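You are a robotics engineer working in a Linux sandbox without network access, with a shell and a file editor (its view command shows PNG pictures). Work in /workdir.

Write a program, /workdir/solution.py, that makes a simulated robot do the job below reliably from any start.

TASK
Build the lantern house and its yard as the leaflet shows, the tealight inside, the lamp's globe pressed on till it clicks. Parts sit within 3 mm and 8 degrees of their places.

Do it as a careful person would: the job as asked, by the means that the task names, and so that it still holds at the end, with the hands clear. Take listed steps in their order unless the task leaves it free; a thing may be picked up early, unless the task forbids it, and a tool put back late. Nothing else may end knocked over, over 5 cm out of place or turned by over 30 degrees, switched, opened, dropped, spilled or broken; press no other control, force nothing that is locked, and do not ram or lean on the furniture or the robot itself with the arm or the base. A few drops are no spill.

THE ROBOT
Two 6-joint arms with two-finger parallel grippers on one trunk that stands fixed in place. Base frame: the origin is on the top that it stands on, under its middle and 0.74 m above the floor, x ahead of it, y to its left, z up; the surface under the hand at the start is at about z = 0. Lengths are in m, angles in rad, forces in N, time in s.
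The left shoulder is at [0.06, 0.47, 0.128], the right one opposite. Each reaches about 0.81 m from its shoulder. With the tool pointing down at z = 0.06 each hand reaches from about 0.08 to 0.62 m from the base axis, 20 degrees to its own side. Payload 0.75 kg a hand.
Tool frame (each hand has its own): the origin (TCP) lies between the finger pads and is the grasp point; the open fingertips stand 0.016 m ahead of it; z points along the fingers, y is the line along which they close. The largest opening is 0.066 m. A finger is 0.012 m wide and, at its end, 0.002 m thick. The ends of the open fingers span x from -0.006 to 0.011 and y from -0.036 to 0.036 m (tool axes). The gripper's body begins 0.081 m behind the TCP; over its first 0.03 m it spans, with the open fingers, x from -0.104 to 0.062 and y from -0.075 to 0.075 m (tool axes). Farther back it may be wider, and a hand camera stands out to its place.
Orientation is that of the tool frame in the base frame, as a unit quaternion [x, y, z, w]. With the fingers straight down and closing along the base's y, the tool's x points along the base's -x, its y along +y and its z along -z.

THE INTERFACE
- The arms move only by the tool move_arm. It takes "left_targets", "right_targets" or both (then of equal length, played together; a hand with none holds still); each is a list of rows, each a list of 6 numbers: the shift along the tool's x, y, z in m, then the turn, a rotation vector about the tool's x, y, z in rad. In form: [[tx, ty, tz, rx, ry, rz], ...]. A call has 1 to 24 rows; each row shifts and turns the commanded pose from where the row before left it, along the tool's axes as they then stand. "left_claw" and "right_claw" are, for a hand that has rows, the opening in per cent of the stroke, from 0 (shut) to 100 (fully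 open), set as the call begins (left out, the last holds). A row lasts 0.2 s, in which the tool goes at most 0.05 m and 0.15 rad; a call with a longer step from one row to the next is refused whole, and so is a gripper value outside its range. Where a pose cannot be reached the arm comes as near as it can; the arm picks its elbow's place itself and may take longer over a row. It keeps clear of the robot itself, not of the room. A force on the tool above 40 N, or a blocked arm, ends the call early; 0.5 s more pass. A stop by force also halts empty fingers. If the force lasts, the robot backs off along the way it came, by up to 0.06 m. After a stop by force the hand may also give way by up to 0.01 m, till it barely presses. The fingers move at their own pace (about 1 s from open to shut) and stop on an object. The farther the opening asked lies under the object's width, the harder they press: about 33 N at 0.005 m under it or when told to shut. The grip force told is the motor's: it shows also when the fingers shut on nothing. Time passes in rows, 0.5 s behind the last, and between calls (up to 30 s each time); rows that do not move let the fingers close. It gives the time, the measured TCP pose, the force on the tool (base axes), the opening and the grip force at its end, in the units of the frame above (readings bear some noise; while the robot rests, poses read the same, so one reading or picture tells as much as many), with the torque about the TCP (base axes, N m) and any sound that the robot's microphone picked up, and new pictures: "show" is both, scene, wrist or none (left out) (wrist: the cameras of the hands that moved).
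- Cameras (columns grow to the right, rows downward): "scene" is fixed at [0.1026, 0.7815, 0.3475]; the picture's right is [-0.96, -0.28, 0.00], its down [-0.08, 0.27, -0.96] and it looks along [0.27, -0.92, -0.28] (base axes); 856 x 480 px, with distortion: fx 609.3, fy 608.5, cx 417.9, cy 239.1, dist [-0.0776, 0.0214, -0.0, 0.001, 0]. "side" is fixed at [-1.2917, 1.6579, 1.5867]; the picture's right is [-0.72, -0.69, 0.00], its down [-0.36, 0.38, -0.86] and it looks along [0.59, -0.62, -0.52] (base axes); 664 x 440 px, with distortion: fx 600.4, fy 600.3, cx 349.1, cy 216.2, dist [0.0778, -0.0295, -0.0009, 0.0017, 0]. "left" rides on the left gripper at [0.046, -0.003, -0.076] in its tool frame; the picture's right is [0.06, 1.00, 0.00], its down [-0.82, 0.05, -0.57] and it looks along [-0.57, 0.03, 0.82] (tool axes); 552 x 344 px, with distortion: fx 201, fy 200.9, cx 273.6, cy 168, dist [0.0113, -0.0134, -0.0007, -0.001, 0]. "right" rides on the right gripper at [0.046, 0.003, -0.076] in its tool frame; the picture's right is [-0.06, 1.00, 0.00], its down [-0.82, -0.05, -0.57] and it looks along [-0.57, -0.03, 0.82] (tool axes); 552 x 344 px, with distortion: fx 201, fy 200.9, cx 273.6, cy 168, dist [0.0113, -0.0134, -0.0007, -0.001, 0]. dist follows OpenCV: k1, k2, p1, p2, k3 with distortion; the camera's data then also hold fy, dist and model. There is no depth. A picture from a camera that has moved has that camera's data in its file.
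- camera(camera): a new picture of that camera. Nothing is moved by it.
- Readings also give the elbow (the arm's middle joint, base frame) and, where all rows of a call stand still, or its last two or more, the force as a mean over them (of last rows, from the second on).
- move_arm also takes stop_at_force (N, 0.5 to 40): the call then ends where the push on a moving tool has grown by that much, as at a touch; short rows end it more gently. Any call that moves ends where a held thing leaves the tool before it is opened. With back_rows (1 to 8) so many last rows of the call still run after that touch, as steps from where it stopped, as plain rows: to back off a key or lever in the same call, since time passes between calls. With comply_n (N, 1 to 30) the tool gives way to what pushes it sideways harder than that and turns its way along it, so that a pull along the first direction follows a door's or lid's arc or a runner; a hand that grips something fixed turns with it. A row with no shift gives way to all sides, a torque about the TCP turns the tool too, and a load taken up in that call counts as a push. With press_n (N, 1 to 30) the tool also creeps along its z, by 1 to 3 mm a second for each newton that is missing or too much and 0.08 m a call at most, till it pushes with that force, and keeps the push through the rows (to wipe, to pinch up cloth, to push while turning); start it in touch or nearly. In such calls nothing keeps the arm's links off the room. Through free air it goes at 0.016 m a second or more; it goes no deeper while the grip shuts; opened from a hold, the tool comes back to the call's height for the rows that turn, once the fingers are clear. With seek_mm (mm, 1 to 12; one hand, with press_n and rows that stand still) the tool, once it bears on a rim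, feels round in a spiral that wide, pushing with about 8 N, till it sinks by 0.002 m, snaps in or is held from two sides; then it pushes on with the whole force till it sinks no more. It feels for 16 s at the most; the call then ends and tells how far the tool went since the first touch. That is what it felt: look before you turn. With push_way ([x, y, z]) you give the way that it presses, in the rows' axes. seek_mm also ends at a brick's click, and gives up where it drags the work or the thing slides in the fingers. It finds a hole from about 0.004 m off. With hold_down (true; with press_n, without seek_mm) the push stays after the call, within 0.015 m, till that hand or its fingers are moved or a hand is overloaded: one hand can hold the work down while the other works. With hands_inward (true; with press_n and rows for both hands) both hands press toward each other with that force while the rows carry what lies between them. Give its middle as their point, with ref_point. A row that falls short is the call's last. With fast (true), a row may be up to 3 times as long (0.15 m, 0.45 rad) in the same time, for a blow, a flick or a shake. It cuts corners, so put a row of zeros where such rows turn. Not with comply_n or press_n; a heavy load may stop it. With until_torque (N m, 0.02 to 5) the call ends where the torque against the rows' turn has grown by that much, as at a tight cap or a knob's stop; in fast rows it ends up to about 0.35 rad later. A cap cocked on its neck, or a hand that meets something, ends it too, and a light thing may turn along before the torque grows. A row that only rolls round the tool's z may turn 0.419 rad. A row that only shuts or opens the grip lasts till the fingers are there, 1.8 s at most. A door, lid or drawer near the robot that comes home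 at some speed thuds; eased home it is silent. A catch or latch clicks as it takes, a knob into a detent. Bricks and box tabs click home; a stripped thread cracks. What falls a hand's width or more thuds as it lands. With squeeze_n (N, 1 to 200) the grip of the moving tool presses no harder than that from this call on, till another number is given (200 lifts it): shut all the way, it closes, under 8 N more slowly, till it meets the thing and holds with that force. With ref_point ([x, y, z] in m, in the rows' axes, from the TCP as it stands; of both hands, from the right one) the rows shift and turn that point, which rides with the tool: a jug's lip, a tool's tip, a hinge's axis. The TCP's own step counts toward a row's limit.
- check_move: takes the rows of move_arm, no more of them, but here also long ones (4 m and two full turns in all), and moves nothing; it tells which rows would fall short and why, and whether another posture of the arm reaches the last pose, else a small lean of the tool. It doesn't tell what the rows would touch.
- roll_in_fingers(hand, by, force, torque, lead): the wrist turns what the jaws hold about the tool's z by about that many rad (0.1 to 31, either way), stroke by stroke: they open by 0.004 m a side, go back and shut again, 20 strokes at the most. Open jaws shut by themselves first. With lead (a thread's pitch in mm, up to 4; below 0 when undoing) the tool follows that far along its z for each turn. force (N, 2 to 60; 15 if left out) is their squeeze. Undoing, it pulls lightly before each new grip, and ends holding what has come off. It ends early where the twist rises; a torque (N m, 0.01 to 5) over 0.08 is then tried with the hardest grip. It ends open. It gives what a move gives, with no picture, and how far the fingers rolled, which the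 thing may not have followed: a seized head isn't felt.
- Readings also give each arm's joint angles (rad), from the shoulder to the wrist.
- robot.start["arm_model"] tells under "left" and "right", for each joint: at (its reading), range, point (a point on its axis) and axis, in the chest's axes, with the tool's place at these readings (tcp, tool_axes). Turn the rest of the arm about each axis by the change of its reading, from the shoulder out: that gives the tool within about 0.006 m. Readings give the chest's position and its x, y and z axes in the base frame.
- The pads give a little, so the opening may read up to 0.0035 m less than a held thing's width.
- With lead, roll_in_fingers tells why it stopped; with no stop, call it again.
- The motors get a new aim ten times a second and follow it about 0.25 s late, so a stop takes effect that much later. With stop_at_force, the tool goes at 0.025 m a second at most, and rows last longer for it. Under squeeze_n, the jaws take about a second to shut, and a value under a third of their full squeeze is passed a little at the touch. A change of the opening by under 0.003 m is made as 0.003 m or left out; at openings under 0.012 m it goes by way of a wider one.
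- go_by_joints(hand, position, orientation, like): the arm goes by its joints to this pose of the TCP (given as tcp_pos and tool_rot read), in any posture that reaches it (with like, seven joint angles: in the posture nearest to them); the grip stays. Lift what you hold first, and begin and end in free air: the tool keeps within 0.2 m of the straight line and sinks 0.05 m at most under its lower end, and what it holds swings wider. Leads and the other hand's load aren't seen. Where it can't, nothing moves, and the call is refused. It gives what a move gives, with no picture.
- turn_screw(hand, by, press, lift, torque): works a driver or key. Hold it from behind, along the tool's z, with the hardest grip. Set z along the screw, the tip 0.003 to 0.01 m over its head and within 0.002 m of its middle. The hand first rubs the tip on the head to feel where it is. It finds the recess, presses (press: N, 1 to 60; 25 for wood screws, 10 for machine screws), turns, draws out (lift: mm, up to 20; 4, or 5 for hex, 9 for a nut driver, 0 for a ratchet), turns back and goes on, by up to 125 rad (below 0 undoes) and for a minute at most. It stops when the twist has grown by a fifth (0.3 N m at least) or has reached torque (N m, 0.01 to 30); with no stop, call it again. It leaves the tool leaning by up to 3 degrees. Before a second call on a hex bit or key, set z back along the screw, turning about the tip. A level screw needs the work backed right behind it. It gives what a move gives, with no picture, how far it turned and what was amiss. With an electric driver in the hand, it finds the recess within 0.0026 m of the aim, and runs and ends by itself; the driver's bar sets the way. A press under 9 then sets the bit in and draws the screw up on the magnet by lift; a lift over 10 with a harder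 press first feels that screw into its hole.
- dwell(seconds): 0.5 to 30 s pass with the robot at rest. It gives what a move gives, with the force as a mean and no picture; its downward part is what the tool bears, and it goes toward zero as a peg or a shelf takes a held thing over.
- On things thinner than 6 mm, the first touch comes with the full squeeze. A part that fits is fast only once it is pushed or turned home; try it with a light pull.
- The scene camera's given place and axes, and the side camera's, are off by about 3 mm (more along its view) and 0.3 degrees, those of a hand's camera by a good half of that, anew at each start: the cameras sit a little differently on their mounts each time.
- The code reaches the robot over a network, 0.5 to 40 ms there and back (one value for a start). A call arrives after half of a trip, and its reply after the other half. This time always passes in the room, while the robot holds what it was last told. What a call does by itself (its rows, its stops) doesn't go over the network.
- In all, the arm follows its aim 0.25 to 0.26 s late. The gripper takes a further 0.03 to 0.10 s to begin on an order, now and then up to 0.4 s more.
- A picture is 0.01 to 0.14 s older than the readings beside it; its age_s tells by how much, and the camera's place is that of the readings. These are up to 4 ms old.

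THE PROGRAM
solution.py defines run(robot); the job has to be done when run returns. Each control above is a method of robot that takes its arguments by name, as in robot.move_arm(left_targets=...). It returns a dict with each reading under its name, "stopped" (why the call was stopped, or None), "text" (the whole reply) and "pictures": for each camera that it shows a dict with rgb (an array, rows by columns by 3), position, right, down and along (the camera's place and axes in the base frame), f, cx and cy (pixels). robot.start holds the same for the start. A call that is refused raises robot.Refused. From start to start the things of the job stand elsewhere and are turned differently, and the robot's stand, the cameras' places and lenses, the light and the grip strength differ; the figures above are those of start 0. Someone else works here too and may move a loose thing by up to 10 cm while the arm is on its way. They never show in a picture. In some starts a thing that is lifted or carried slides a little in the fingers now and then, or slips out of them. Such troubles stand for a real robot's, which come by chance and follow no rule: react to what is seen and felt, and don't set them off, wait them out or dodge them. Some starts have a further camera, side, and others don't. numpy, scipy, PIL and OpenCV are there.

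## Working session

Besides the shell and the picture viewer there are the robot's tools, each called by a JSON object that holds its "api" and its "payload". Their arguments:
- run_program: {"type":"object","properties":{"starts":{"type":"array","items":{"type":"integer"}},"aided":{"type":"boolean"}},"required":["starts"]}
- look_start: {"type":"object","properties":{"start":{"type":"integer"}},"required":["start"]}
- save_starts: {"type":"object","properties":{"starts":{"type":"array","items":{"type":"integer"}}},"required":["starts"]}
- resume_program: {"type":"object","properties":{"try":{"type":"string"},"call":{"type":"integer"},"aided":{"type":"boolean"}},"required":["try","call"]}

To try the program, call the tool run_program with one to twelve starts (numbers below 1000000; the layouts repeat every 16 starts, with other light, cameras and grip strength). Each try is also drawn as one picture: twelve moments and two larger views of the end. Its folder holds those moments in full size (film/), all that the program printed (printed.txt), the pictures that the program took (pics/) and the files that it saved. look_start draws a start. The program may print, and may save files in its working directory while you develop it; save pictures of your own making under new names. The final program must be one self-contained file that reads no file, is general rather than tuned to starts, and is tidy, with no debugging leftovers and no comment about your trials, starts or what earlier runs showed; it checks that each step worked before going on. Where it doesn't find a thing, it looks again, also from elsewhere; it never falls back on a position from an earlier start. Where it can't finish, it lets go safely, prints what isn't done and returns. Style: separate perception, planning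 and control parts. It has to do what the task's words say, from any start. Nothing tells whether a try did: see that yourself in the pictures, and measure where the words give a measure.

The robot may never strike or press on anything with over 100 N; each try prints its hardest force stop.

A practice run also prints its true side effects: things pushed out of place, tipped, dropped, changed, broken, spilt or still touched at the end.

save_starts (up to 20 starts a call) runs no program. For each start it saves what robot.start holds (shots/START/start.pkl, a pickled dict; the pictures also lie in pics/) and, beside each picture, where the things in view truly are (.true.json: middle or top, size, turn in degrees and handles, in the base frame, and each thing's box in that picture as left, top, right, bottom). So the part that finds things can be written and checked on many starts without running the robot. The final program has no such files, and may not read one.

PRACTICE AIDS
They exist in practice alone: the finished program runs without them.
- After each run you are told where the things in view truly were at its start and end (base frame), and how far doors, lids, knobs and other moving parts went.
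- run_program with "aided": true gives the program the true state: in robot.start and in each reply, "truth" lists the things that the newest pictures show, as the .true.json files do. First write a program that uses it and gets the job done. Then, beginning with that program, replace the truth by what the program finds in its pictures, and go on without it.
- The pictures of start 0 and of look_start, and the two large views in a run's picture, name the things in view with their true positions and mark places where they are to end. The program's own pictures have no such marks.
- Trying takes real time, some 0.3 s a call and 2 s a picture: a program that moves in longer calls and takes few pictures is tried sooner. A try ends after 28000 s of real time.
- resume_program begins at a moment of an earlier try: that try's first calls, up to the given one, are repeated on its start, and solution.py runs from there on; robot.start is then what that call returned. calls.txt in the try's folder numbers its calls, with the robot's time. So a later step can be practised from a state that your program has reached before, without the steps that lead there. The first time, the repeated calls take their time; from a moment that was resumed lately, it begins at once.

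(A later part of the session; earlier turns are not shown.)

```bash
cd /workdir; cat dev/p3_vision.py dev/p4_kinematics.py
```

```text
from p2_models import *
#--
# =====================================================================================
# Perception: matching the shapes' edges to a picture
# =====================================================================================

GAMMA = 2.2
EDGE_NOISE = 0.7


class Picture:
    """A camera's picture and lens. The camera's frame is x right, y down, z along its view."""

    def __init__(self, data):
        self.rgb = np.asarray(data["rgb"], np.float32)
        self.light = 255 * (self.rgb / 255) ** GAMMA
        self.height, self.width = self.rgb.shape[:2]
        self.f = float(data["f"])
        self.lens = np.array([[self.f, 0, data["cx"]], [0, data.get("fy", self.f), data["cy"]], [0, 0, 1]])
        self.distortion = np.array(data.get("dist", np.zeros(5)), float)
        axes = np.array([data["right"], data["down"], data["along"]], float).T
        self.told = pose(np.array(data["position"]) * 1000, Rotation.from_matrix(axes).as_matrix())
        corners = self.flat([(0, 0), (self.width, 0), (0, self.height), (self.width, self.height)])
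        self.extent = np.abs(corners).max(0) * 1.05

    def pixels(self, flat):
        """Pixel places of points given on the plane z = 1."""
        k1, k2, p1, p2, k3 = self.distortion
        x, y = flat[..., 0], flat[..., 1]
        r = x * x + y * y
        scale = 1 + r * (k1 + r * (k2 + r * k3))
        u = x * scale + 2 * p1 * x * y + p2 * (r + 2 * x * x)
        v = y * scale + p1 * (r + 2 * y * y) + 2 * p2 * x * y
        return np.stack([u * self.lens[0, 0] + self.lens[0, 2], v * self.lens[1, 1] + self.lens[1, 2]], -1)

    def flat(self, pixels):
        points = np.array(pixels, float).reshape(-1, 1, 2)
        stop = (cv2.TERM_CRITERIA_COUNT, 15, 0)
        return cv2.undistortPointsIter(points, self.lens, self.distortion, None, None, stop).reshape(-1, 2)

    def holds(self, points, margin=4):
        """Which points, given in the camera's frame, lie within the picture."""
        flat = points[:, :2] / np.maximum(points[:, 2:], 1e-6)
        ahead = (points[:, 2] > 20) & (np.abs(flat) < self.extent).all(1)
        u, v = self.pixels(np.where(ahead[:, None], flat, 0)).T
        return ahead & (u > margin) & (u < self.width - 1 - margin) & (v > margin) & (v < self.height - 1 - margin)

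    def sample(self, image, flat):
        at = self.pixels(flat).astype(np.float32).reshape(len(flat), -1, 2)
        values = cv2.remap(image, at, None, cv2.INTER_LINEAR, borderMode=cv2.BORDER_REPLICATE)
        return values.reshape(*flat.shape[:-1], -1)


def cast(scene, flat):
    """What the rays through these points meet. A scene maps names to a shape and its pose in the camera's frame."""
    rays = np.c_[flat, np.ones(len(flat))]
    depth = np.full(len(rays), np.inf)
    material = np.zeros(len(rays), int)
    owner = np.full(len(rays), -1)
    normal = np.zeros((len(rays), 3))
    for i, (shape, place) in enumerate(scene.values()):
        d, m, n = shape.cast(inverse(place)[:3, 3], rays @ place[:3, :3])
        nearer = d < depth
        depth[nearer], material[nearer], owner[nearer] = d[nearer], m[nearer], i
        normal[nearer] = n[nearer] @ place[:3, :3].T
    return depth, material, owner, normal


def edge_points(picture, scene, names, gap=3.5, blind=()):
    """Points on the named shapes' visible edges, about `gap` pixels apart, where the material changes."""
    order = list(scene)
    parts = []
    for name in names:
        shape, place = scene[name]
        sight = inverse(place)[:3, 3] - shape.points
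        a = np.einsum("ij,ij->i", sight, shape.normal_a) > 0
        b = np.einsum("ij,ij->i", sight, shape.normal_b) > 0
        bend = np.einsum("ij,ij->i", shape.normal_a, shape.normal_b)
        index = np.flatnonzero((a != b) | (a & b & ((bend < 0.85) | (bend > 0.9999))))
        points = apply(place, shape.points[index])
        inside = picture.holds(points)
        index, points = index[inside], points[inside]
        flat = points[:, :2] / points[:, 2:]
        tangent = shape.tangents[index] @ place[:3, :3].T
        run = (tangent[:, :2] - flat * tangent[:, 2:]) / points[:, 2:]
        length = np.linalg.norm(run, axis=1) * shape.steps[index] * picture.f
        keep = shape.rank[index] < length / gap
        across = unit(run[keep])[:, ::-1] * (1, -1)
        parts.append((np.full(keep.sum(), order.index(name)), index[keep], shape.points[index[keep]],
                      points[keep, 2], flat[keep], across))
    owner, index, local, depth, flat, across = (np.concatenate(column) for column in zip(*parts))
    seen = cast(scene, flat)[0] > depth - 1.0
    owner, index, local, flat, across = (a[seen] for a in (owner, index, local, flat, across))
    offsets = np.array([-3.0, -0.8, 0.8, 3.0])[:, None, None] / picture.f
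    _, material, beside, _ = cast(scene, (flat + offsets * across).reshape(-1, 2))
    material, beside = material.reshape(4, -1), beside.reshape(4, -1)
    contrast = PALETTE[material[2]] - PALETTE[material[1]]
    keep = np.linalg.norm(contrast, axis=1) > 45
    keep &= ~np.isin(material, [MATERIAL[name] for name in blind]).any(0)
    keep &= (beside[1] == owner) | (beside[2] == owner)
    lone = (material[0] == material[1]) & (material[2] == material[3])
    vague = (material[1:3] == MATERIAL["unknown"]).any(0)
    found = dict(owner=owner, index=index, local=local, contrast=contrast, lone=lone, vague=vague,
                 across=across, sides=material[1:3].T)
    return {key: value[keep] for key, value in found.items()}


def find_edges(picture, flat, edges, reach, step=0.5):
    """For each edge point, how many pixels off the nearest fitting edge lies, and how clear it is."""
    offsets = np.arange(-reach - 3.5, reach + 3.5 + step / 2, step)
    across = edges["across"][:, None] / picture.f
    line = flat[:, None] + offsets[None, :, None] * across
    along = across[..., ::-1] * (1, -1)
    light = sum(picture.sample(picture.light, line + k * along) for k in (-1, 0, 1)) / 3
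    colours = 255 * (light / 255) ** (1 / GAMMA)
    change, offsets = colours[:, 4:] - colours[:, :-4], offsets[2:-2]
    size = np.linalg.norm(edges["contrast"], axis=1)[:, None]
    strength = np.einsum("ijk,ik->ij", change, edges["contrast"]) / size
    whole = np.linalg.norm(change, axis=2)
    strength = np.where(edges["vague"][:, None], whole, np.where(strength > 0.6 * whole, strength, 0.3 * strength))
    strength /= size
    before, middle, after = strength[:, 3:-5], strength[:, 4:-4], strength[:, 5:-3]
    peaks = (middle >= before) & (middle > after) & (middle > 0.12)
    merit = np.where(peaks, np.minimum(middle, 0.6) * np.exp(-0.7 * (offsets[4:-4] / reach) ** 2), 0)
    rows, best = np.arange(len(flat)), merit.argmax(1) + 4
    # The lens blurs light, not grey levels: the edge lies where the light changes fastest.
    rise = light[:, 4:] - light[:, :-4]
    rise = np.einsum("ijk,ik->ij", rise, rise[rows, best])
    near = best[:, None] + np.arange(-2, 3)
    top = near[rows, rise[rows[:, None], near].argmax(1)]
    a, b, c = (rise[rows, top + k] for k in (-1, 0, 1))
    off = offsets[top] + step * np.clip(0.5 * (a - c) / np.minimum(a - 2 * b + c, -1e-6), -0.5, 0.5)
    return off, np.where(merit.max(1) > 0, np.clip(strength[rows, best] / 0.35, 0, 1), 0)


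class Fit:
    """Moves the named shapes as one till their edges lie on those of one or more pictures.

    A view is a picture, a scene and the pose, in that camera's frame, of the frame in which
    the motion is reckoned. `spread` is the covariance of that motion before looking.
    """

    def __init__(self, views, names, spread, blind=("hand", "arm"), gap=3.5):
        self.views, self.names, self.blind, self.gap = views, names, blind, gap
        self.prior = np.linalg.inv(spread)
        self.spread = spread
        self.motion = np.eye(4)
        self.match, self.count = 0.0, 0

    def scene(self, view, motion=None):
        _, scene, frame = view
        change = frame @ (self.motion if motion is None else motion) @ inverse(frame)
        return {name: (shape, change @ place if name in self.names else place)
                for name, (shape, place) in scene.items()}

    def _edges(self, gap):
        """Per view: the picture, the frame, the edge points and where they lie in that frame, unmoved."""
        out = []
        for view in self.views:
            picture, scene, frame = view
            edges = edge_points(picture, self.scene(view), [n for n in self.names if n in scene], gap, self.blind)
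            places = np.array([inverse(frame) @ place for _, place in scene.values()])[edges["owner"]]
            if len(places):
                points = np.einsum("nij,nj->ni", places[:, :3, :3], edges["local"]) + places[:, :3, 3]
                out.append((picture, frame, edges, points))
        return out

    def _scores(self, seen, motions, blur):
        """How well each of many motions fits, at a given sharpness."""
        turns = Rotation.from_rotvec(motions[:, 3:]).as_matrix()
        total, count = np.zeros(len(motions)), 1e-6
        for picture, frame, edges, points in seen:
            rotations = (frame[:3, :3] @ turns).astype(np.float32)
            moved = points.astype(np.float32) @ rotations.transpose(0, 2, 1)
            moved += apply(frame, motions[:, :3])[:, None].astype(np.float32)
            flat = np.clip(moved[..., :2] / np.maximum(moved[..., 2:], 1), -picture.extent, picture.extent)
            at = picture.pixels(flat).astype(np.float32)
            soft = cv2.GaussianBlur(picture.rgb, (0, 0), blur)
            across = (edges["across"] * (1 + blur)).astype(np.float32)
            ahead, behind = (cv2.remap(soft, at + k * across, None, cv2.INTER_NEAREST,
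                                       borderMode=cv2.BORDER_REPLICATE) for k in (1, -1))
            change = ahead - behind
            size = np.linalg.norm(edges["contrast"], axis=1)
            strength = np.einsum("hnk,nk->hn", change, (edges["contrast"] / size[:, None]).astype(np.float32))
            whole = np.sqrt(np.einsum("hnk,hnk->hn", change, change))
            strength = np.where(edges["vague"], 0.5 * whole, 2 * strength - whole)
            total += np.clip(strength / size, -0.1, 0.5).sum(1)
            count += len(points)
        return total / count

    def search(self, tries=1200, blurs=(4.0, 2.5, 1.5, 1.0)):
        """Coarse to fine, tries many motions out of the prior and keeps the best."""
        seen = self._edges(2 * self.gap)
        if not seen:
            return self
        rng = np.random.default_rng(0)
        root = np.linalg.cholesky(self.spread)
        sway = sum(self._slopes(p, f, e, x)[1].T @ self._slopes(p, f, e, x)[1] for p, f, e, x in seen)
        sway /= sum(len(x) for *_, x in seen)
        motions = np.r_[[to_vector(self.motion)], rng.normal(size=(tries, 6)) @ root.T]
        for blur in blurs:
            jitter = np.linalg.cholesky(np.linalg.inv(2 * self.prior + 4 * sway / blur ** 2))
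            for _ in range(2):
                cost = 0.002 * np.einsum("hi,ij,hj->h", motions, self.prior, motions)
                best = motions[np.argsort(cost - self._scores(seen, motions, blur))[:12]]
                motions = np.r_[best, np.repeat(best, 25, 0) + rng.normal(size=(300, 6)) @ jitter.T]
        self.motion = from_vector(motions[0])
        return self

    def _slopes(self, picture, frame, edges, points):
        """Where the points show, and how many pixels they go across their edges for a small motion."""
        place = frame @ self.motion
        seen = apply(place, points)
        flat = seen[:, :2] / seen[:, 2:]
        across = edges["across"]
        pull = np.c_[across, -np.einsum("ij,ij->i", across, flat)] * picture.f / seen[:, 2:] @ place[:3, :3]
        return flat, np.c_[pull, np.cross(points, pull)]

    def refine(self, reaches=(5.0, 3.0, 2.0)):
        """Robust least squares on the nearest edges."""
        for reach in reaches:
            slopes, offs, weights = [np.zeros((0, 6))], [[]], [[]]
            for picture, frame, edges, points in self._edges(self.gap):
                flat, slope = self._slopes(picture, frame, edges, points)
                off, clear = find_edges(picture, flat, edges, reach)
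                slopes.append(slope)
                offs.append(off)
                weights.append(clear * np.where(edges["lone"], 1, 0.5) * np.where(edges["vague"], 0.4, 1))
            slope, off, weight = map(np.concatenate, (slopes, offs, weights))
            so_far, step = to_vector(self.motion), np.zeros(6)
            for width in np.geomspace(reach, 0.25 * reach, 6):
                trust = weight / (1 + ((off - slope @ step) / width) ** 2) ** 2
                information = slope.T @ (slope * trust[:, None]) / EDGE_NOISE ** 2
                pull = slope.T @ (trust * off) / EDGE_NOISE ** 2
                step = np.linalg.solve(information + self.prior, pull - self.prior @ so_far)
            self.motion = self.motion @ from_vector(step)
        self.spread = np.linalg.inv(information + self.prior)
        self.count = int(np.sum((weight > 0) & (np.abs(off - slope @ step) < 0.9)))
        self.match = self.count / max(len(off), 1)
        return self
from p3_vision import *
#--
# =====================================================================================
# Kinematics and their calibration
# =====================================================================================

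READ_JOINTS = [0, 1, 3, 4, 5, 6]
JOINT_AXES = np.array([Z, Y, Y, Z, Y, Z])


def about(axis, angle):
    """Rotation matrices about y (1) or z (2), for an array of angles."""
    i, j = (axis + 1) % 3, (axis + 2) % 3
    out = np.zeros((*np.shape(angle), 3, 3))
    out[..., axis, axis] = 1
    out[..., i, i] = out[..., j, j] = np.cos(angle)
    out[..., j, i], out[..., i, j] = np.sin(angle), -np.sin(angle)
    return out


class Chain:
    """An arm with a waist, a shoulder, an elbow and a spherical wrist, which points up at zero angles."""

    def __init__(self, start, side):
        model = start["arm_model"][side]
        chest = pose(np.array(start["chest position"]) * 1000, np.array(start["chest axes"]).T)
        carry, points, axes = chest, [], []
        for i in READ_JOINTS:
            point, axis = np.array(model["point"][i]) * 1000, np.array(model["axis"][i])
            points.append(apply(carry, point))
            axes.append(carry[:3, :3] @ axis)
            carry = carry @ pose(point) @ turn(axis, -np.degrees(model["at"][i])) @ pose(-point)
        self.signs = np.sign(np.einsum("ij,ij->i", axes, JOINT_AXES))
        self.limits = np.sort(np.array(model["range"])[READ_JOINTS] * self.signs[:, None])
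        self.shoulder = points[1]
        self.upper = (points[2] - points[1]) * (1, 0, 1)
        self.forearm = points[4][2] - points[2][2]
        self.hand = apply(carry, np.array(model["tcp"]) * 1000)[2] - points[4][2]
        self.straight = np.arctan2(self.upper[0], self.upper[2])

    def links(self, q):
        """The tool's pose, and a point on each joint's axis and that axis, for an array of postures."""
        q = np.asarray(q, float)
        rotation, point, points, axes = np.eye(3), self.shoulder + np.zeros((*q.shape[:-1], 3)), [], []
        for i, link in enumerate((0 * Z, self.upper, self.forearm * Z, 0 * Z, 0 * Z, self.hand * Z)):
            rotation = rotation @ about(int(JOINT_AXES[i].argmax()), q[..., i])
            points.append(point)
            axes.append(rotation @ JOINT_AXES[i])
            point = point + rotation @ link
        tool = np.zeros((*q.shape[:-1], 4, 4))
        tool[..., :3, :3], tool[..., :3, 3], tool[..., 3, 3] = rotation, point, 1
        return tool, np.stack(points, -2), np.stack(axes, -2)

    def forward(self, q):
        return self.links(q)[0]

    def solve(self, tool):
        """The posture, with the wrist bent forward, for an array of poses; not a number out of reach."""
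        wrist = tool[..., :3, 3] - self.hand * tool[..., :3, 2] - self.shoulder
        out, up, upper = np.hypot(wrist[..., 0], wrist[..., 1]), wrist[..., 2], np.linalg.norm(self.upper)
        with np.errstate(invalid="ignore"):
            bend = np.arccos((out ** 2 + up ** 2 - upper ** 2 - self.forearm ** 2) / (2 * upper * self.forearm))
        waist = np.arctan2(wrist[..., 1], wrist[..., 0])
        shoulder = np.arctan2(out, up) - self.straight - np.arctan2(self.forearm * np.sin(bend),
                                                                    upper + self.forearm * np.cos(bend))
        elbow = bend + self.straight
        rest = np.swapaxes(about(2, waist) @ about(1, shoulder + elbow), -1, -2) @ tool[..., :3, :3]
        return np.stack([waist, shoulder, elbow, np.arctan2(rest[..., 1, 2], rest[..., 0, 2]),
                         np.arccos(np.clip(rest[..., 2, 2], -1, 1)),
                         np.arctan2(rest[..., 2, 1], -rest[..., 2, 0])], -1)

    def loads(self, q):
        """Roughly the torque, in N m, that the arm's weight puts on each joint."""
        tool, points, axes = self.links(q)
        hand = tool[..., :3, 3] + tool[..., :3, :3] @ np.array([-10, 0, -100])
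        masses = ((1, 0.8, 0.3 * points[..., 1, :] + 0.7 * points[..., 2, :]),
                  (2, 0.7, 0.45 * points[..., 2, :] + 0.55 * points[..., 4, :]),
                  (4, 0.35, 0.7 * points[..., 4, :] + 0.3 * tool[..., :3, 3]), (5, 0.7, hand))
        torque = sum((np.arange(6) <= last) * np.sum(np.cross(centre[..., None, :] - points, -kg * Z) * axes, -1)
                     for last, kg, centre in masses)
        return 0.00981 * torque


def spread_of(mm, degrees):
    return np.diag(np.r_[np.broadcast_to(mm, 3), np.radians(np.broadcast_to(degrees, 3))] ** 2.0)


class Calibration:
    """Where an arm truly is in the kit's frame, learnt from where its camera finds itself.

    The unknowns are the pose of the arm's base, each joint's offset and give under load, and
    the camera's pose on the hand.
    """

    NOISE = spread_of(0.3, 0.07)

    def __init__(self, chain, base, mount):
        self.chain, self.first_base, self.first_mount = chain, base, mount
        self.prior = np.diag(np.r_[10, 10, 4, np.radians([0.3, 0.3, 1, 0.6, 0.6, 0.6, 2.2, 2.2, 2.2]),
                                   np.radians([0.01, 0.06, 0.12, 0.35, 0.35, 0.1]),
                                   0.3, 0.3, 0.4, np.radians([0.2] * 3)] ** -2.0)
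        self.spread = np.linalg.inv(self.prior)
        self.postures, self.cameras, self.weights = [], [], []
        self._take(np.zeros(24))

    def _take(self, unknowns):
        self.unknowns = unknowns
        pivot = pose(self.chain.shoulder)
        self.base = self.first_base @ pivot @ from_vector(unknowns[:6]) @ inverse(pivot)
        self.mount = self.first_mount @ from_vector(unknowns[18:])

    def _error(self, q):
        return self.unknowns[6:12] + self.unknowns[12:18] * self.chain.loads(q)

    def links(self, q):
        """The true tool pose and joint places at these readings."""
        tool, points, axes = self.chain.links(q + self._error(q))
        return self.base @ tool, apply(self.base, points), axes @ self.base[:3, :3].T

    def tool(self, q):
        return self.links(q)[0]

    def solve(self, tool):
        """The readings at which the tool truly has these poses."""
        q = self.chain.solve(inverse(self.base) @ tool)
        return q - self._error(q - self.unknowns[6:12])

    def slopes(self, q):
        """The camera's poses, and how each moves in its own frame with the unknowns."""
        tool, points, axes = self.links(q)
        camera = tool @ self.mount
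        base_axes = np.broadcast_to(self.base[:3, :3].T, (len(q), 3, 3))
        axes, points = np.concatenate([base_axes, axes], 1), np.concatenate([points[:, :3] * 0 + points[:, :1], points], 1)
        turns = np.concatenate([np.cross(axes, camera[:, None, :3, 3] - points) @ camera[:, :3, :3],
                                axes @ camera[:, :3, :3]], 2)
        shifts = np.concatenate([base_axes @ camera[:, :3, :3], 0 * base_axes], 2)
        columns = [shifts, turns, turns[:, 3:] * self.chain.loads(q)[..., None], np.tile(np.eye(6), (len(q), 1, 1))]
        return camera, np.concatenate(columns, 1).transpose(0, 2, 1)

    def expect(self, q):
        """The camera's pose at these readings, and its covariance in its own frame."""
        (camera,), (slope,) = self.slopes(q[None])
        return camera, slope @ self.spread @ slope.T + self.NOISE

    def learn(self, q, camera, spread):
        self.postures.append(q)
        self.cameras.append(camera)
        self.weights.append(np.linalg.inv(spread + self.NOISE))
        for _ in range(3):
            expected, slopes = self.slopes(np.array(self.postures))
            apart = np.linalg.inv(expected) @ np.array(self.cameras)
            off = np.c_[apart[:, :3, 3], Rotation.from_matrix(apart[:, :3, :3]).as_rotvec()]
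            misfit = np.einsum("ni,nij,nj->n", off, self.weights, off) if _ else np.zeros(len(off))
            weighted = (self.weights / (1 + misfit / 12)[:, None, None]) @ slopes
            self.spread = np.linalg.inv(self.prior + np.einsum("nij,nik->jk", slopes, weighted))
            self._take(self.unknowns + self.spread @ (np.einsum("nij,ni->j", weighted, off) - self.prior @ self.unknowns))
```

```bash
cd /workdir; cat dev/p5_world.py dev/p7_planning.py
```

```text
from p4_kinematics import *
#--
# =====================================================================================
# Perception: what is known about the hands and the parts
# =====================================================================================

SIDES = ("left", "right")
EYE = np.eye(4)


class Kind:
    """A kind of part: its shape, which stands on its origin, and the turns that leave it looking the same."""

    def __init__(self, name, solids, turns=2):
        self.name, self.shape = name, Shape(solids, 1.0)
        self.turns = [turn(Z, 360 * k / turns) for k in range(turns)]
        self.box = np.array([self.shape.boxes[:, 0].min(0) + 0.1, self.shape.boxes[:, 1].max(0) - 0.1])
        self.middle, self.radius = self.box.mean(0), np.linalg.norm(self.box[1] - self.box[0]) / 2
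        points = self.shape.points
        self.points = points[np.unique(np.round(points / 4), axis=0, return_index=True)[1]]


TEALIGHT = Kind("tealight", tealight_solids(), 1)
DOOR_WALL = Kind("door wall", wall_solids(73, ()))
BACK_WALL = Kind("back wall", wall_solids(73, (-14, 14)))
SHORT_WALL = Kind("short wall", wall_solids(57, (0,)))
TABBED_FIR = Kind("tabbed fir half", tabbed_fir_solids())
POINTED_FIR = Kind("pointed fir half", pointed_fir_solids())
FENCE = Kind("fence", fence_solids())
LAMP = Kind("lamp post", lamp_solids(), 1)
GLOBE = Kind("globe", globe_solids(), 1)
ROOF = Kind("roof", roof_solids(), 1)
CHIMNEY = Kind("chimney", chimney_solids(), 1)


class Part:
    """One part: where it is to go, and where it is, if that is known."""

    def __init__(self, name, kind, goal, place=None):
        self.name, self.kind, self.goal, self.place = name, kind, goal, place
        self.hand, self.in_hand = None, None
        self.placed = False

    @property
    def pose(self):
        return self.hand.tool @ self.in_hand if self.hand else self.place


def leaflet():
    """The parts in the order in which they go in, with their places in the kit's holders."""
    def at(x, y, z, yaw=90):
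        return shift(x, y, z) @ turn(Z, yaw)

    sunk = PLATE_TOP - SLOT_DEPTH
    walls = ((DOOR_WALL, HOUSE_X - 32, 0, 90), (BACK_WALL, HOUSE_X + 32, 0, 90),
             (SHORT_WALL, HOUSE_X, -40, 0), (SHORT_WALL, HOUSE_X, 40, 0))
    roof = at(HOUSE_X, 0, PLATE_TOP + WALL_HEIGHT - 7, -90)
    return [
        Part("tealight", TEALIGHT, at(HOUSE_X, 0, PLATE_TOP)),
        *[Part(f"wall {i + 1}", kind, at(x, y, PLATE_TOP, yaw), at(-158 + 68 * i, 320, MAT_TOP))
          for i, (kind, x, y, yaw) in enumerate(walls)],
        *[Part(f"tabbed fir half {i + 1}", TABBED_FIR, at(x, y, sunk), at(-88 + 68 * i, -215, MAT_TOP))
          for i, (x, y) in enumerate(FIR_SLOTS)],
        *[Part(f"pointed fir half {i + 1}", POINTED_FIR, at(x, y, PLATE_TOP, 0), at(-88 + 68 * i, -320, MAT_TOP))
          for i, (x, y) in enumerate(FIR_SLOTS)],
        *[Part(f"fence {i + 1}", FENCE, at(x, y, sunk, yaw), at(-22 - 68 * i, 210, HOLDER_TOP - SLOT_DEPTH))
          for i, (x, y, yaw) in enumerate(FENCE_SLOTS)],
        Part("lamp post", LAMP, at(*LAMP_HOLE, sunk), at(-168, -260, HOLDER_TOP - SLOT_DEPTH)),
        Part("globe", GLOBE, at(*LAMP_HOLE, sunk + 74.7 + 8.7)),
        Part("roof", ROOF, roof),
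        Part("chimney", CHIMNEY, roof @ shift(34, 0, 53.2)),
    ]


def read_pose(reply, side):
    return pose(np.array(reply[side + "_tcp_pos"]) * 1000, Rotation.from_quat(reply[side + "_tool_rot"]).as_matrix())


def finger_scene(prefix, tool, opening):
    return {f"{prefix} {name} {side}": (shapes[side], tool @ shift(y=side * opening / 2))
            for name, shapes in (("finger", FINGERS), ("knuckle", KNUCKLES)) for side in (1, -1)}


def link_pose(start, end, across):
    along = unit(end - start)
    return pose(start, np.c_[np.cross(across, along), across, along])


class Hand:
    """What is known about one arm."""

    def __init__(self, start, side, base):
        self.side, self.chain = side, Chain(start, side)
        self.read(start)
        picture = Picture(start["pictures"][side])
        told = inverse(picture.told) @ self.reading
        fit = Fit([(picture, finger_scene("own", told, self.opening), told)], ["own finger 1", "own finger -1"],
                  spread_of(2, 0.2), blind=("arm",)).search().refine()
        self.calibration = Calibration(self.chain, base, inverse(told @ fit.motion))
        self.seen_at, self.residue = self.q, EYE

    def read(self, reply):
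        self.reading = read_pose(reply, self.side)
        self.q = self.chain.solve(self.reading)
        if np.isnan(self.q).any():
            self.q = np.array(reply[self.side + "_joint angles"])[READ_JOINTS] * self.chain.signs
        self.opening = reply[self.side + "_grip_width"] * 1000
        self.force = np.array(reply[self.side + "_wrist_force"], float)

    def correction(self):
        """What the last picture showed beyond the calibration; it holds near that posture."""
        return from_vector(to_vector(self.residue) * np.exp(-np.sum((self.q - self.seen_at) ** 2) / 0.3))

    @property
    def tool(self):
        return self.calibration.tool(self.q) @ self.correction()

    def solve(self, tool):
        return self.calibration.solve(tool @ inverse(self.correction()))

    def scene(self):
        _, points, axes = self.calibration.links(self.q)
        tool = self.tool
        return {**finger_scene(self.side, tool, self.opening), self.side + " hand": (HAND_BODY, tool),
                self.side + " base": (ARM_BASE, pose(points[1])),
                self.side + " upper arm": (LINK, link_pose(points[1], points[2], axes[1])),
                self.side + " forearm": (LINK, link_pose(points[2], points[4], axes[1]))}


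class View:
    """A picture, and the pose of the kit's frame in its camera's."""

    def __init__(self, picture, frame, scene):
        self.picture, self.frame, self.others = picture, frame, scene

    def scene(self, **changes):
        return {name: (shape, self.frame @ place) for name, (shape, place) in {**self.others, **changes}.items()}

    @property
    def eye(self):
        return inverse(self.frame)[:3, 3]


class World:
    """The kit, the parts and the hands, in the kit's frame."""

    def __init__(self, start):
        self.parts = leaflet()
        self.hands, self.trunk = {}, None
        picture = Picture(start["pictures"]["scene"])
        self.scene_frame = inverse(picture.told) @ shift(400)
        for tries, blurs, spread in ((6000, (6, 4, 2.5, 1.5), spread_of((60, 60, 3), (0.4, 0.4, 4))),
                                     (1500, (3, 1.5, 1), spread_of(6, 0.7))):
            view = View(picture, self.scene_frame, self.scene())
            fit = Fit([(picture, view.scene(), view.frame)], list(view.others), spread).search(tries, blurs).refine()
            self.scene_frame = view.frame @ fit.motion
        self.match = fit.match
        base = inverse(self.scene_frame) @ inverse(picture.told)
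        self.trunk = shift(*base[:2, 3]) @ turn(Z, np.degrees(np.arctan2(base[1, 0], base[0, 0])))
        self.hands = {side: Hand(start, side, self.trunk) for side in SIDES}

    def read(self, reply):
        for hand in self.hands.values():
            hand.read(reply)

    def part(self, name):
        return next(part for part in self.parts if part.name == name)

    def scene(self):
        scene = {name: (shape, EYE) for name, shape in FIXTURES.items()}
        scene.update({part.name: (part.kind.shape, part.pose) for part in self.parts if part.pose is not None})
        for hand in self.hands.values():
            scene.update(hand.scene())
        if self.hands:
            scene["trunk"] = (TRUNK, self.trunk)
        return scene

    def view(self, camera, data):
        """Takes in a picture. A hand's camera finds its own pose from the kit, which calibrates that arm."""
        picture = Picture(data)
        if camera not in self.hands:
            view = View(picture, self.scene_frame, self.scene())
            fit = Fit([(picture, view.scene(), view.frame)], list(FIXTURES), spread_of(1, 0.1)).refine((3, 2))
            view.frame = self.scene_frame = view.frame @ fit.motion
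            return view
        hand = self.hands[camera]
        expected, spread = hand.calibration.expect(hand.q)
        view = View(picture, inverse(expected), self.scene())
        carried = [name for name in view.others if name.startswith(camera)]
        carried += [part.name for part in self.parts if part.hand is hand]
        blur = picture.f * np.sqrt(np.trace(spread[3:, 3:]) + np.trace(spread[:3, :3]) / 200 ** 2)
        fit = Fit([(picture, view.scene(), EYE)], list(FIXTURES), 4 * spread)
        if blur > 1.2:
            rough = Fit(fit.views, [name for name in view.others if name not in carried], 2 * spread)
            fit.motion = rough.search(*((4000, (6, 4, 2.5, 1.5, 1)) if blur > 6 else (600, (2.5, 1.5, 1)))).motion
        fit.refine((5, 3, 2) if blur > 1.2 else (3, 2))
        hand.seen_at, hand.residue = hand.q, EYE
        view.match, view.count, view.moved = fit.match, fit.count, to_vector(fit.motion)
        if fit.match > 0.45 and fit.count > 40:
            found = expected @ inverse(fit.motion)
            hand.calibration.learn(hand.q, found, fit.spread)
            hand.residue = inverse(hand.calibration.tool(hand.q)) @ found @ inverse(hand.calibration.mount)
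        view.frame, view.others = inverse(hand.tool @ hand.calibration.mount), self.scene()
        return view


def fit_part(views, part, place, spread, pivot=None, search=False):
    """Fits a part's pose to some views. The spread is in the part's own axes, about the pivot."""
    centre = place @ pose(part.kind.middle if pivot is None else pivot)
    fit = Fit([(view.picture, view.scene(**{part.name: (part.kind.shape, place)}), view.frame @ centre)
               for view in views], [part.name], spread, gap=2.0)
    if search:
        fit.search()
    fit.refine((4, 2.5, 2))
    fit.pose = centre @ fit.motion @ inverse(centre) @ place
    return fit
from p5_world import *
#--
# =====================================================================================
# Planning: free room, routes and viewpoints
# =====================================================================================

CELL = 2.0
MAP_ORIGIN, MAP_SIZE = np.array([-560.0, -660.0]), (420, 660)
MARGINS = (26.0, 18.0, 12.0, 8.0, 5.0, 3.0, 1.0)
ELBOW_REACH_Y = 525.0


def heights_of(shape, place):
    """The cells of the map that a shape covers, and its height over each."""
    corners = apply(place, np.concatenate([solid.quads.reshape(-1, 3) for solid in shape.solids]))
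    low, high = (np.clip((edge[:2] - MAP_ORIGIN) / CELL + pad, 0, MAP_SIZE).astype(int)
                 for edge, pad in ((corners.min(0), 0), (corners.max(0), 2)))
    cells = np.s_[low[0]:high[0], low[1]:high[1]]
    grid = np.mgrid[cells].transpose(1, 2, 0) * CELL + MAP_ORIGIN
    above = np.array([*corners.mean(0)[:2], 1e5])
    rays = (np.c_[grid.reshape(-1, 2), np.zeros(grid[..., 0].size)] - above) / above[2]
    depth = shape.cast(apply(inverse(place), above), rays @ place[:3, :3])[0]
    return cells, np.maximum(above[2] - depth, 0).reshape(grid.shape[:2])


def surface_points(corners, spacing):
    """Points on the surface of a solid given by the four corners of each of its two ends."""
    a = np.array(corners, float)[:, (0, 1, 3, 2)].reshape(2, 2, 2, 3)
    steps = [np.linspace(0, 1, 2 + int(np.linalg.norm(np.diff(a, axis=k), axis=-1).mean() / spacing)) for k in range(3)]
    grid = np.stack(np.meshgrid(*steps), -1).reshape(-1, 3)
    u, v, w = (np.c_[1 - t, t] for t in grid[((grid == 0) | (grid == 1)).any(1)].T)
    return np.einsum("ni,nj,nk,ijkx->nx", u, v, w, a)


def block_points(x, y, length, width, low, high, spacing):
    return surface_points([[(*p, z) for p in rectangle(x, y, length, width)] for z in (low, high)], spacing)


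FINGER_POINTS = np.concatenate([surface_points([finger_section(FINGERTIP), finger_section(-8)], 4),
                                surface_points([finger_section(-8), finger_section(-43)], 7),
                                block_points(0, 16.5, 52, 23, -73, -43, 11)])
BODY_POINTS = np.concatenate([block_points(*size, 16) for size in HAND_BLOCKS])
FINGER_BALLS = np.array([(3, 1, 11, 7), (2, 3, 1, 10), (1, 7, -13, 15), (0, 12, -32, 23), (0, 16, -57, 29)], float)
BODY_BALLS = np.array([(0, -55, -85, 31), (0, -19, -85, 33), (0, 19, -85, 33), (0, 55, -85, 31), (46, 0, -91, 24),
                       (-82, 0, -109, 36), (-40, 0, -114, 26), (0, 0, -122, 38), (0, 0, -162, 38)], float)


def hand_points(opening):
    finger = FINGER_POINTS + (0, opening / 2, 0)
    return np.concatenate([finger, finger * (1, -1, 1), BODY_POINTS])


def hand_balls(opening):
    finger = FINGER_BALLS + (0, opening / 2, 0, 0)
    return np.concatenate([finger, finger * (1, -1, 1, 1), BODY_BALLS])


def placed_points(poses, points):
    return points.astype(np.float32) @ np.swapaxes(poses[..., :3, :3], -1, -2).astype(np.float32) \
        + poses[..., None, :3, 3].astype(np.float32)


def gap_between(a, b):
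    """The least gap between two sets of balls, (..., n, 4) and (..., m, 4)."""
    apart = a[..., :, None, :3] - b[..., None, :, :3]
    return (np.sqrt(np.einsum("...i,...i", apart, apart)) - a[..., :, None, 3] - b[..., None, :, 3]).min((-2, -1))


def with_radius(points, radius):
    return np.concatenate([points, np.broadcast_to(radius, points.shape[:-1])[..., None]], -1)


class Room:
    """The heights of all that stands on the table, grown by several margins."""

    def __init__(self, heights):
        self.heights = heights
        self.grown = [cv2.dilate(heights, np.ones((2 * int(np.ceil(m / CELL)) + 1,) * 2, np.uint8)).ravel() + m
                      for m in MARGINS]

    @staticmethod
    def cells(points):
        i, j = (np.clip((points[..., k] - MAP_ORIGIN[k]) / CELL + 0.5, 0, MAP_SIZE[k] - 1).astype(np.int32) for k in (0, 1))
        return i * MAP_SIZE[1] + j

    def clearance(self, points):
        """The widest margin that all points of each set, (sets, n, 3), keep."""
        cells, z = self.cells(points).ravel(), points[..., 2].ravel()
        out, within = np.full(len(points), MARGINS[0]), np.arange(len(z))
        for grown, less in zip(self.grown, (*MARGINS[1:], -1)):
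            within = within[z[within] < grown[cells[within]]]
            out[within // points.shape[1]] = less
        return out

    def in_sight(self, eyes, target, free=12.0):
        share = np.linspace(0, 1, 80)[:, None]
        line = target + share * (eyes[:, None] - target)
        hidden = (line[..., 2] < self.heights.ravel()[self.cells(line)]) & (np.linalg.norm(line - target, axis=2) > free)
        return ~hidden.any(1)


class Mover:
    """One arm as the planner sees it: its opening and load, and the room and the other arm to keep clear of."""

    def __init__(self, hand, room, opening, load=None, other=None):
        self.hand, self.room, self.other = hand, room, other
        self.points, self.balls = hand_points(opening), hand_balls(opening)
        if load is not None:
            kind, in_hand = load
            self.points = np.concatenate([self.points, apply(in_hand, kind.points)])
            self.balls = np.concatenate([[(*apply(in_hand, kind.middle), kind.radius)], self.balls])

    def bodies(self, q):
        """The tool's poses, and balls that cover the hand and the arm."""
        tool, joints, _ = self.hand.calibration.links(q)
        share = np.linspace(0, 1, 7)[:, None]
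        shoulder, elbow, wrist = (joints[..., k, None, :] for k in (1, 2, 4))
        links = np.concatenate([with_radius(shoulder + share * (elbow - shoulder), np.r_[75, [48] * 6]),
                                with_radius(elbow + share[1:] * (wrist - elbow), 36)], -2)
        return tool, with_radius(placed_points(tool, self.balls[:, :3]), self.balls[:, 3]), links

    def ease(self, q):
        """How far, in radians, each posture is from the joints' ends and the arm's singular postures."""
        chain = self.hand.chain
        room = np.minimum(q - chain.limits[:, 0], chain.limits[:, 1] - q).min(-1) - 0.08
        room = np.minimum(room, np.minimum(q[..., 2] - chain.straight - 0.3, q[..., 4] - 0.25))
        elbow = self.hand.calibration.links(np.nan_to_num(q))[1][..., 2, :]
        room = np.minimum(room, np.minimum((ELBOW_REACH_Y - np.abs(elbow[..., 1])) / 100, q[..., 1] + 0.55))
        return np.nan_to_num(room, nan=-1.0)

    def clearance(self, q):
        """The least gap to anything, for an array of postures."""
        tool, hand, links = self.bodies(q)
        gap = self.room.clearance(placed_points(tool, self.points))
        gap = np.minimum(gap, self.room.clearance(links[:, 8:, :3] - (0, 0, 36)))
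        gap = np.minimum(gap, gap_between(hand[:, :-2], links[:, :-2]) + 10)
        return gap if self.other is None else np.minimum(gap, self.apart(q))

    def apart(self, q):
        """The gap to the other arm, less a margin."""
        return gap_between(np.concatenate(self.bodies(q)[1:], -2), self.other) - 10

    def travel(self, a, b):
        """About how many millimetres the hand goes between postures."""
        return np.linalg.norm((b - a) * (450, 450, 350, 170, 200, 110), axis=-1)

    def route(self, start, goal, rng):
        """Postures that lead from one to the other, in straight lines of the joints, or None."""
        ends = np.array([start, goal])
        end_gaps, end_ease = self.clearance(ends), min(0, self.ease(ends).min())
        known = {}

        def free(i, j):
            if (i, j) not in known:
                line = np.linspace(nodes[i], nodes[j], 2 + int(self.travel(nodes[i], nodes[j]) / 14))
                needed = (end_gaps - 0.1 + 0.12 * np.maximum(self.travel(line[:, None], ends) - 25, 0)).min(1)
                known[i, j] = (self.ease(line).min() >= end_ease - 0.05
                               and (self.clearance(line) >= np.minimum(needed, 17.9)).all())
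            return known[i, j]

        nodes = ends
        if free(0, 1):
            return [goal]
        between = start + rng.choice([0, 0.5, 1], (600, 1)) * (goal - start)
        tools = self.hand.calibration.tool(between + rng.normal(size=(600, 6)) * rng.uniform(0, 0.3, (600, 1)))
        tools[:, :3, 3] += rng.normal(size=(600, 3)) * (25, 25, 0) + rng.uniform(20, 150, (600, 1)) * Z
        tools[:, :3, 3] += rng.uniform(0, 0.3, (600, 1)) * (self.bodies(start)[2][0, :3] - tools[:, :3, 3]) * (1, 1, 0)
        vias = self.hand.calibration.solve(tools)
        vias = vias[self.ease(vias) > 0]
        nodes = np.concatenate([ends, vias[self.clearance(vias) >= 18][:120]])
        out, home = self.travel(start, nodes), self.travel(nodes, goal)
        lengths = (out[:, None] + self.travel(nodes[:, None], nodes) + home + 60 * (1 - np.eye(len(nodes))))[2:, 2:]
        for k in np.argsort(lengths, axis=None)[:4000]:
            i, j = np.add(np.unravel_index(k, lengths.shape), 2)
            if free(0, i) and free(j, 1) and (i == j or free(i, j)):
                return [*nodes[[i] if i == j else [i, j]], goal]
            if len(known) > 500:
                break
        return None


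class Planner:
    def __init__(self, world):
        self.world, self.rng = world, np.random.default_rng(0)
        x, y = np.mgrid[:MAP_SIZE[0], :MAP_SIZE[1]] * CELL + MAP_ORIGIN[:, None, None]
        easel = np.where((x > 124) & (np.abs(y) < 430), np.minimum(6 + 1.7 * (x - 124), 340), 0)
        cloths = np.where((np.abs(y) > 408) & (x > -170), 70, 0)
        self.ground = np.maximum(easel, cloths).astype(np.float32)
        bases = [(ARM_BASE, world.trunk @ pose(hand.chain.shoulder)) for hand in world.hands.values()]
        for shape, place in [(shape, EYE) for shape in FIXTURES.values()] + bases + [(TRUNK, world.trunk)]:
            cells, heights = heights_of(shape, place)
            self.ground[cells] = np.maximum(self.ground[cells], heights)
        self.covers, self.rooms = {}, {}

    def room(self, without=()):
        """The room as it stands, but for what is held and the given parts."""
        parts = [part for part in self.world.parts if part.place is not None and not part.hand and part not in without]
        keys = tuple((part.name, part.place.round(1).tobytes()) for part in parts)
        if keys not in self.rooms:
            heights = self.ground.copy()
            for part, key in zip(parts, keys):
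                if key not in self.covers:
                    self.covers[key] = heights_of(part.kind.shape, part.place)
                cells, cover = self.covers[key]
                heights[cells] = np.maximum(heights[cells], cover)
            self.rooms = {**dict(list(self.rooms.items())[-3:]), keys: Room(heights)}
        return self.rooms[keys]

    def mover(self, side, opening=None, without=(), alone=False):
        """An arm with what it holds now."""
        hand = self.world.hands[side]
        load = next(((part.kind, part.in_hand) for part in self.world.parts if part.hand is hand), None)
        mover = Mover(hand, self.room(without), hand.opening if opening is None else opening, load)
        if not alone:
            other = self.mover(SIDES[side == "left"], without=without, alone=True)
            mover.other = np.concatenate(other.bodies(other.hand.q)[1:])
        return mover

    def viewpoints(self, side, target, distances, cost, count=4000):
        """Postures, best first, from which a hand's camera sees a point beyond its fingers.

        cost(ways, distances) rates the directions from the point to the camera.
        """
        mover, rng = self.mover(side), self.rng
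        ways = unit(rng.normal(size=(count, 3)))
        ways[:, 2] = np.abs(ways[:, 2])
        distance = rng.uniform(*distances, count)
        spot = unit(np.c_[rng.uniform(-0.35, 0.35, count), rng.uniform(-0.55, -0.38, count), np.ones(count)])
        across = unit(np.cross(ways, rng.normal(size=(count, 3))))
        right = unit(np.cross(Y, spot))
        cameras = np.tile(EYE, (count, 1, 1))
        cameras[:, :3, :3] = (np.stack([across, np.cross(-ways, across), -ways], 2)
                              @ np.stack([right, np.cross(spot, right), spot], 1))
        cameras[:, :3, 3] = target + ways * distance[:, None]
        q = mover.hand.calibration.solve(cameras @ inverse(mover.hand.calibration.mount))
        keep = np.flatnonzero(mover.ease(q) > 0.05)
        keep = keep[np.argsort(cost(ways[keep], distance[keep]) + mover.travel(mover.hand.q, q[keep]) / 500)][:300]
        if not len(keep):
            return []
        keep = keep[(mover.clearance(q[keep]) >= 18) & mover.room.in_sight(cameras[keep, :3, 3], target)]
        return q[keep]
```

```bash
cd /workdir; cat dev/p8_grips.py dev/p9_control.py
```

```text
from p7_planning import *
#--
# =====================================================================================
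# Planning: grips, and the way of a part from hand to hand to its place
# =====================================================================================

PINCH = np.array([3.5, 0.0, 11.5])


class Grips:
    """The ways to hold a kind of part: the tool's poses in its frame, the widths there, and what each costs.

    A spot is a point between the fingertips, the line along which they close, the width and a cost.
    `rise` is how far the part goes down into its place; `spare` is the room left beside each open finger.
    """

    def __init__(self, kind, spots, rise, spare=4.0, round_=False, step=7.5):
        self.kind, self.rise, self.spare = kind, rise, spare
        self.variants = np.array([turn(Z, a) for a in range(0, 360, 15)] if round_ else kind.turns)
        rolls = np.array([turn(Y, a) @ turn(Z, flip) @ pose(-PINCH) for a in np.arange(0, 360, step) for flip in (0, 180)])
        tools, widths, costs = [], [], []
        for point, closing, width, cost in spots:
            ahead = unit(np.cross(closing, np.cross(-Z, closing))) if abs(closing[2]) < 0.9 else Y
            around = pose(point, np.c_[np.cross(closing, ahead), closing, ahead]) @ rolls
            x, y, z = placed_points(np.linalg.inv(around), kind.points).transpose(2, 0, 1)
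            share = (FINGERTIP - z) / 62.4
            beside = (share > 0) & (x > -1.5 - 22.3 * share) & (x < 8.6 + 12.9 * share)
            fits = ~(beside & (np.abs(y) > width / 2 + 6.17 * share + 0.4)).any(1) & (z.min(1) > -62)
            for variant in self.variants:
                tools.append(variant @ around[fits])
                widths.append(np.full(fits.sum(), width))
                costs.append(cost + np.maximum(0, -10 - z.min(1))[fits] / 80)
        self.tools, self.widths, self.costs = map(np.concatenate, (tools, widths, costs))


def face_spots(thickness, *places):
    return [((x, 0, z), Y, thickness, cost) for x, z, cost in places]


def wall_grips(kind):
    half = kind.box[1, 0]
    spots = face_spots(5, (0, 52, 0), (0, 56, 0.3), (8, 52, 0.3), (14, 54, 0.8), (half - 11, 32, 3), (half - 11, 12, 3), (0, 12, 3))
    return Grips(kind, spots, WALL_HEIGHT)


GRIPS = {grips.kind: grips for grips in (
    wall_grips(DOOR_WALL), wall_grips(BACK_WALL), wall_grips(SHORT_WALL),
    Grips(TABBED_FIR, face_spots(4, (0, 39, 0), (0, 28, 0), (8, 49, 0.8), (7, 68, 1.5), (0, 8, 3)), SLOT_DEPTH),
    Grips(POINTED_FIR, face_spots(4, (9, 56, 0.3), (10, 36, 0.3), (0, 62, 0.2), (13, 10, 1.5)), 74),
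    Grips(FENCE, face_spots(4, (0, 30.5, 0), (10.5, 30.5, 1), (0, 7, 3), (17, 15, 3)), SLOT_DEPTH),
    Grips(LAMP, [((0, 0, z), Y, 8.2, cost) for z, cost in ((38, 0), (60, 0.5))] + [((0, 0, 15), Y, 15, 1)], SLOT_DEPTH, 6, True, 15),
    Grips(TEALIGHT, [((0, 0, 12.5), Y, 37, 0)], 5, 4, True),
    Grips(GLOBE, [((0, 0, 0), Y, 20.2, 0)], 9, 5, True, 15),
    Grips(CHIMNEY, [((0, 0, 13), Y, 16, 0)], 13, 5, True, 15),
    Grips(ROOF, [((x, 0, 47), Y, 13, abs(x) / 8) for x in (0, -10, 10)], 9, 4),
)}


def raised(poses, height):
    return shift(z=height) @ poses


class Transfers:
    """Rates grips by how well the arms can take a part up with them and set it in."""

    def __init__(self, world, planner):
        self.world, self.planner = world, planner

    def rate(self, side, part, tools, openings, rise):
        """What it costs to have the tool at these poses, and above them by the rise."""
        costs = np.full(len(tools), np.inf)
        hand, room = self.world.hands[side], self.planner.room([part])
        for opening in np.unique(openings):
            mover = Mover(hand, room, opening)
            index = np.flatnonzero((openings == opening) & (tools[:, 2, 2] < 0.3))
            _, first, same = np.unique(tools[index].round(2).reshape(-1, 16) + 0.0, axis=0, return_index=True, return_inverse=True)
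            low = tools[index[first]]
            q, above = hand.solve(low), hand.solve(raised(low, rise))
            ease = np.where(np.abs(q - above).max(1) < 0.9, np.minimum(mover.ease(q), mover.ease(above)), -1)
            cost = np.full(len(low), np.inf)
            for chunk in np.array_split(np.flatnonzero(ease > 0), 1 + len(low) // 300):
                if len(chunk):
                    gap = mover.clearance(q[chunk])
                    cost[chunk] = np.where(gap > 0, 0.25 / (ease[chunk] + 0.08) + 3 / np.maximum(gap, 1), np.inf)
            costs[index] = (cost + 0.7 * (1 + low[:, 2, 2]))[same.ravel()]
        return costs

    def taking(self, side, part):
        """The cost of taking the part up with each grip."""
        grips = GRIPS[part.kind]
        openings = np.minimum(grips.widths + 2 * grips.spare, FULL_OPENING)
        return self.rate(side, part, part.place @ grips.tools, openings, 35)

    def setting(self, side, part, tools, widths):
        """The cost of setting the part in with each grip, and the best of its like poses there."""
        grips = GRIPS[part.kind]
        goals = part.goal @ grips.variants
        openings = np.tile(np.minimum(widths + 2 * grips.spare, FULL_OPENING), len(goals))
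        costs = self.rate(side, part, (goals[:, None] @ tools).reshape(-1, 4, 4), openings, grips.rise + 10)
        costs = costs.reshape(len(goals), -1)
        return costs.min(0), goals[costs.argmin(0)]

    def meetings(self, giver, taker, relative, count=12000):
        """Pairs of postures, best first, at which the taker's tool has this pose in the giver's."""
        rng = self.planner.rng
        movers = [self.planner.mover(side, alone=True) for side in (giver, taker)]
        tools = np.tile(EYE, (count, 1, 1))
        tools[:, :3, :3] = Rotation.from_quat(rng.normal(size=(count, 4))).as_matrix()
        tools[:, :3, 3] = apply(self.world.trunk, rng.uniform((170, -130, 130), (370, 130, 300), (count, 3)))
        qs = np.array([movers[0].hand.solve(tools), movers[1].hand.solve(tools @ relative)])
        ease = np.minimum(*(mover.ease(q) for mover, q in zip(movers, qs)))
        qs, ease = qs[:, ease > 0.05], ease[ease > 0.05]
        cost = 0.3 / (ease + 0.08) + sum(mover.travel(mover.hand.q, q) for mover, q in zip(movers, qs)) / 1000
        qs = qs[:, np.argsort(cost)[:150]]
        if not qs.size:
            return []
        (_, hand, links), (_, other_hand, other_links) = (mover.bodies(q) for mover, q in zip(movers, qs))
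        gap = np.minimum(gap_between(links, np.concatenate([other_hand, other_links], 1)), gap_between(hand, other_links))
        clear = (gap > 25) & (np.minimum(*(mover.clearance(q) for mover, q in zip(movers, qs))) >= 26)
        return qs[:, clear].transpose(1, 0, 2)
from p8_grips import *
#--
# =====================================================================================
# Control: moving an arm with soft, sticking joints
# =====================================================================================

CLAW_PERCENT, CLAW_OPENING = (0, 10, 25, 50, 75, 100), (0, 5.9, 16.1, 33, 49.1, 66)
LAG = np.array([[-3, -28, -8, -4, -8, -4], [2, 14, 6, 4, 4, 4]]) / 1000


class Trouble(Exception):
    """A step that did not work out."""


class Arm:
    """Drives one arm. Each joint stops short of its aim by a lag that depends on the way it turns."""

    def __init__(self, robot, world, planner, side):
        self.robot, self.world, self.planner, self.side = robot, world, planner, side
        self.hand = world.hands[side]
        self.commanded, self.aim = self.hand.reading, self.hand.q

    def send(self, aims, opening=None, **options):
        """Leads the aim through these postures, a row each. Tells whether the arm got through."""
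        for first in range(0, len(aims), 24):
            rows = []
            for self.aim in aims[first:first + 24]:
                target = self.hand.chain.forward(self.aim)
                rows.append([float(v) for v in to_vector(inverse(self.commanded) @ target) / (1000, 1000, 1000, 1, 1, 1)])
                self.commanded = target
            claw = {} if opening is None else {self.side + "_claw": float(np.interp(opening, CLAW_OPENING, CLAW_PERCENT))}
            self.reply = self.robot.move_arm(**{self.side + "_targets": rows}, **claw, **options)
            self.world.read(self.reply)
            if self.reply["stopped"] or "as far as the arm can" in self.reply["text"]:
                self.commanded, self.aim = self.hand.reading, self.hand.q
                return False
        return True

    def rows(self, corners, step):
        """Postures from the aim through the corners, evenly spaced but slower at both ends."""
        corners = np.array([self.aim, *corners])
        fine = np.concatenate([np.linspace(a, b, 30, endpoint=False) for a, b in zip(corners, corners[1:])] + [corners[-1:]])
        tools = self.hand.chain.forward(fine)
        moves = np.linalg.inv(tools[:-1]) @ tools[1:]
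        lengths = np.maximum(np.linalg.norm(moves[:, :3, 3], axis=1) / step,
                             Rotation.from_matrix(moves[:, :3, :3]).magnitude() / min(0.135, step / 150))
        run = np.r_[0, np.cumsum(lengths + 1e-9)]
        shares = [1.0] if run[-1] < 0.3 else [0.5, *[1.0] * max(0, int(np.ceil(run[-1] - 1.2))), 0.5, 0.2]
        marks = np.cumsum(shares) / np.sum(shares) * run[-1]
        return np.array([np.interp(marks, run, joint) for joint in fine.T]).T

    def lead(self, start, goal):
        """By how much the aim has to lead, for the joints to get from one posture to another."""
        lag = LAG.copy()
        lag[0, 1] = 0.006 - 0.0038 * self.hand.chain.loads(goal)[1]
        share = np.clip(0.5 + (goal - start) / 0.004, 0, 1)
        return lag[0] + share * (lag[1] - lag[0])

    def follow(self, postures, step=45.0, **options):
        """Goes through postures in straight lines of the joints."""
        corners = []
        for start, goal in zip([self.hand.q, *postures], postures):
            lead = self.lead(start, goal)
            corners += [start + 0.1 * (goal - start) + lead, goal + lead]
        return self.send(self.rows(corners, step), **options)

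    def go(self, posture, opening=None, without=()):
        """Takes a clear route to a posture."""
        widest = max(self.hand.opening, opening or 0)
        route = self.planner.mover(self.side, widest, without).route(self.hand.q, posture, self.planner.rng)
        if route is None:
            raise Trouble(f"the {self.side} arm finds no clear route")
        if not self.follow(route, opening=opening):
            raise Trouble(f"the {self.side} arm was stopped on its way")

    def line(self, tool, step=20.0, **options):
        """Moves the tool in a straight line."""
        here = self.hand.tool
        move = to_vector(inverse(here) @ tool)
        count = 1 + int(np.linalg.norm(move * (1, 1, 1, 200, 200, 200)) / 25)
        postures = self.hand.solve(np.array([here @ from_vector(move * k / count) for k in range(1, count + 1)]))
        if np.isnan(postures).any():
            raise Trouble(f"out of the {self.side} arm's reach")
        return self.follow(postures, step, **options)

    def grip(self, opening, **options):
        self.send([self.aim] * 3, opening, **options)

    def look(self):
        self.send([self.aim], show="wrist")
        return self.world.view(self.side, self.reply["pictures"][self.side])
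```

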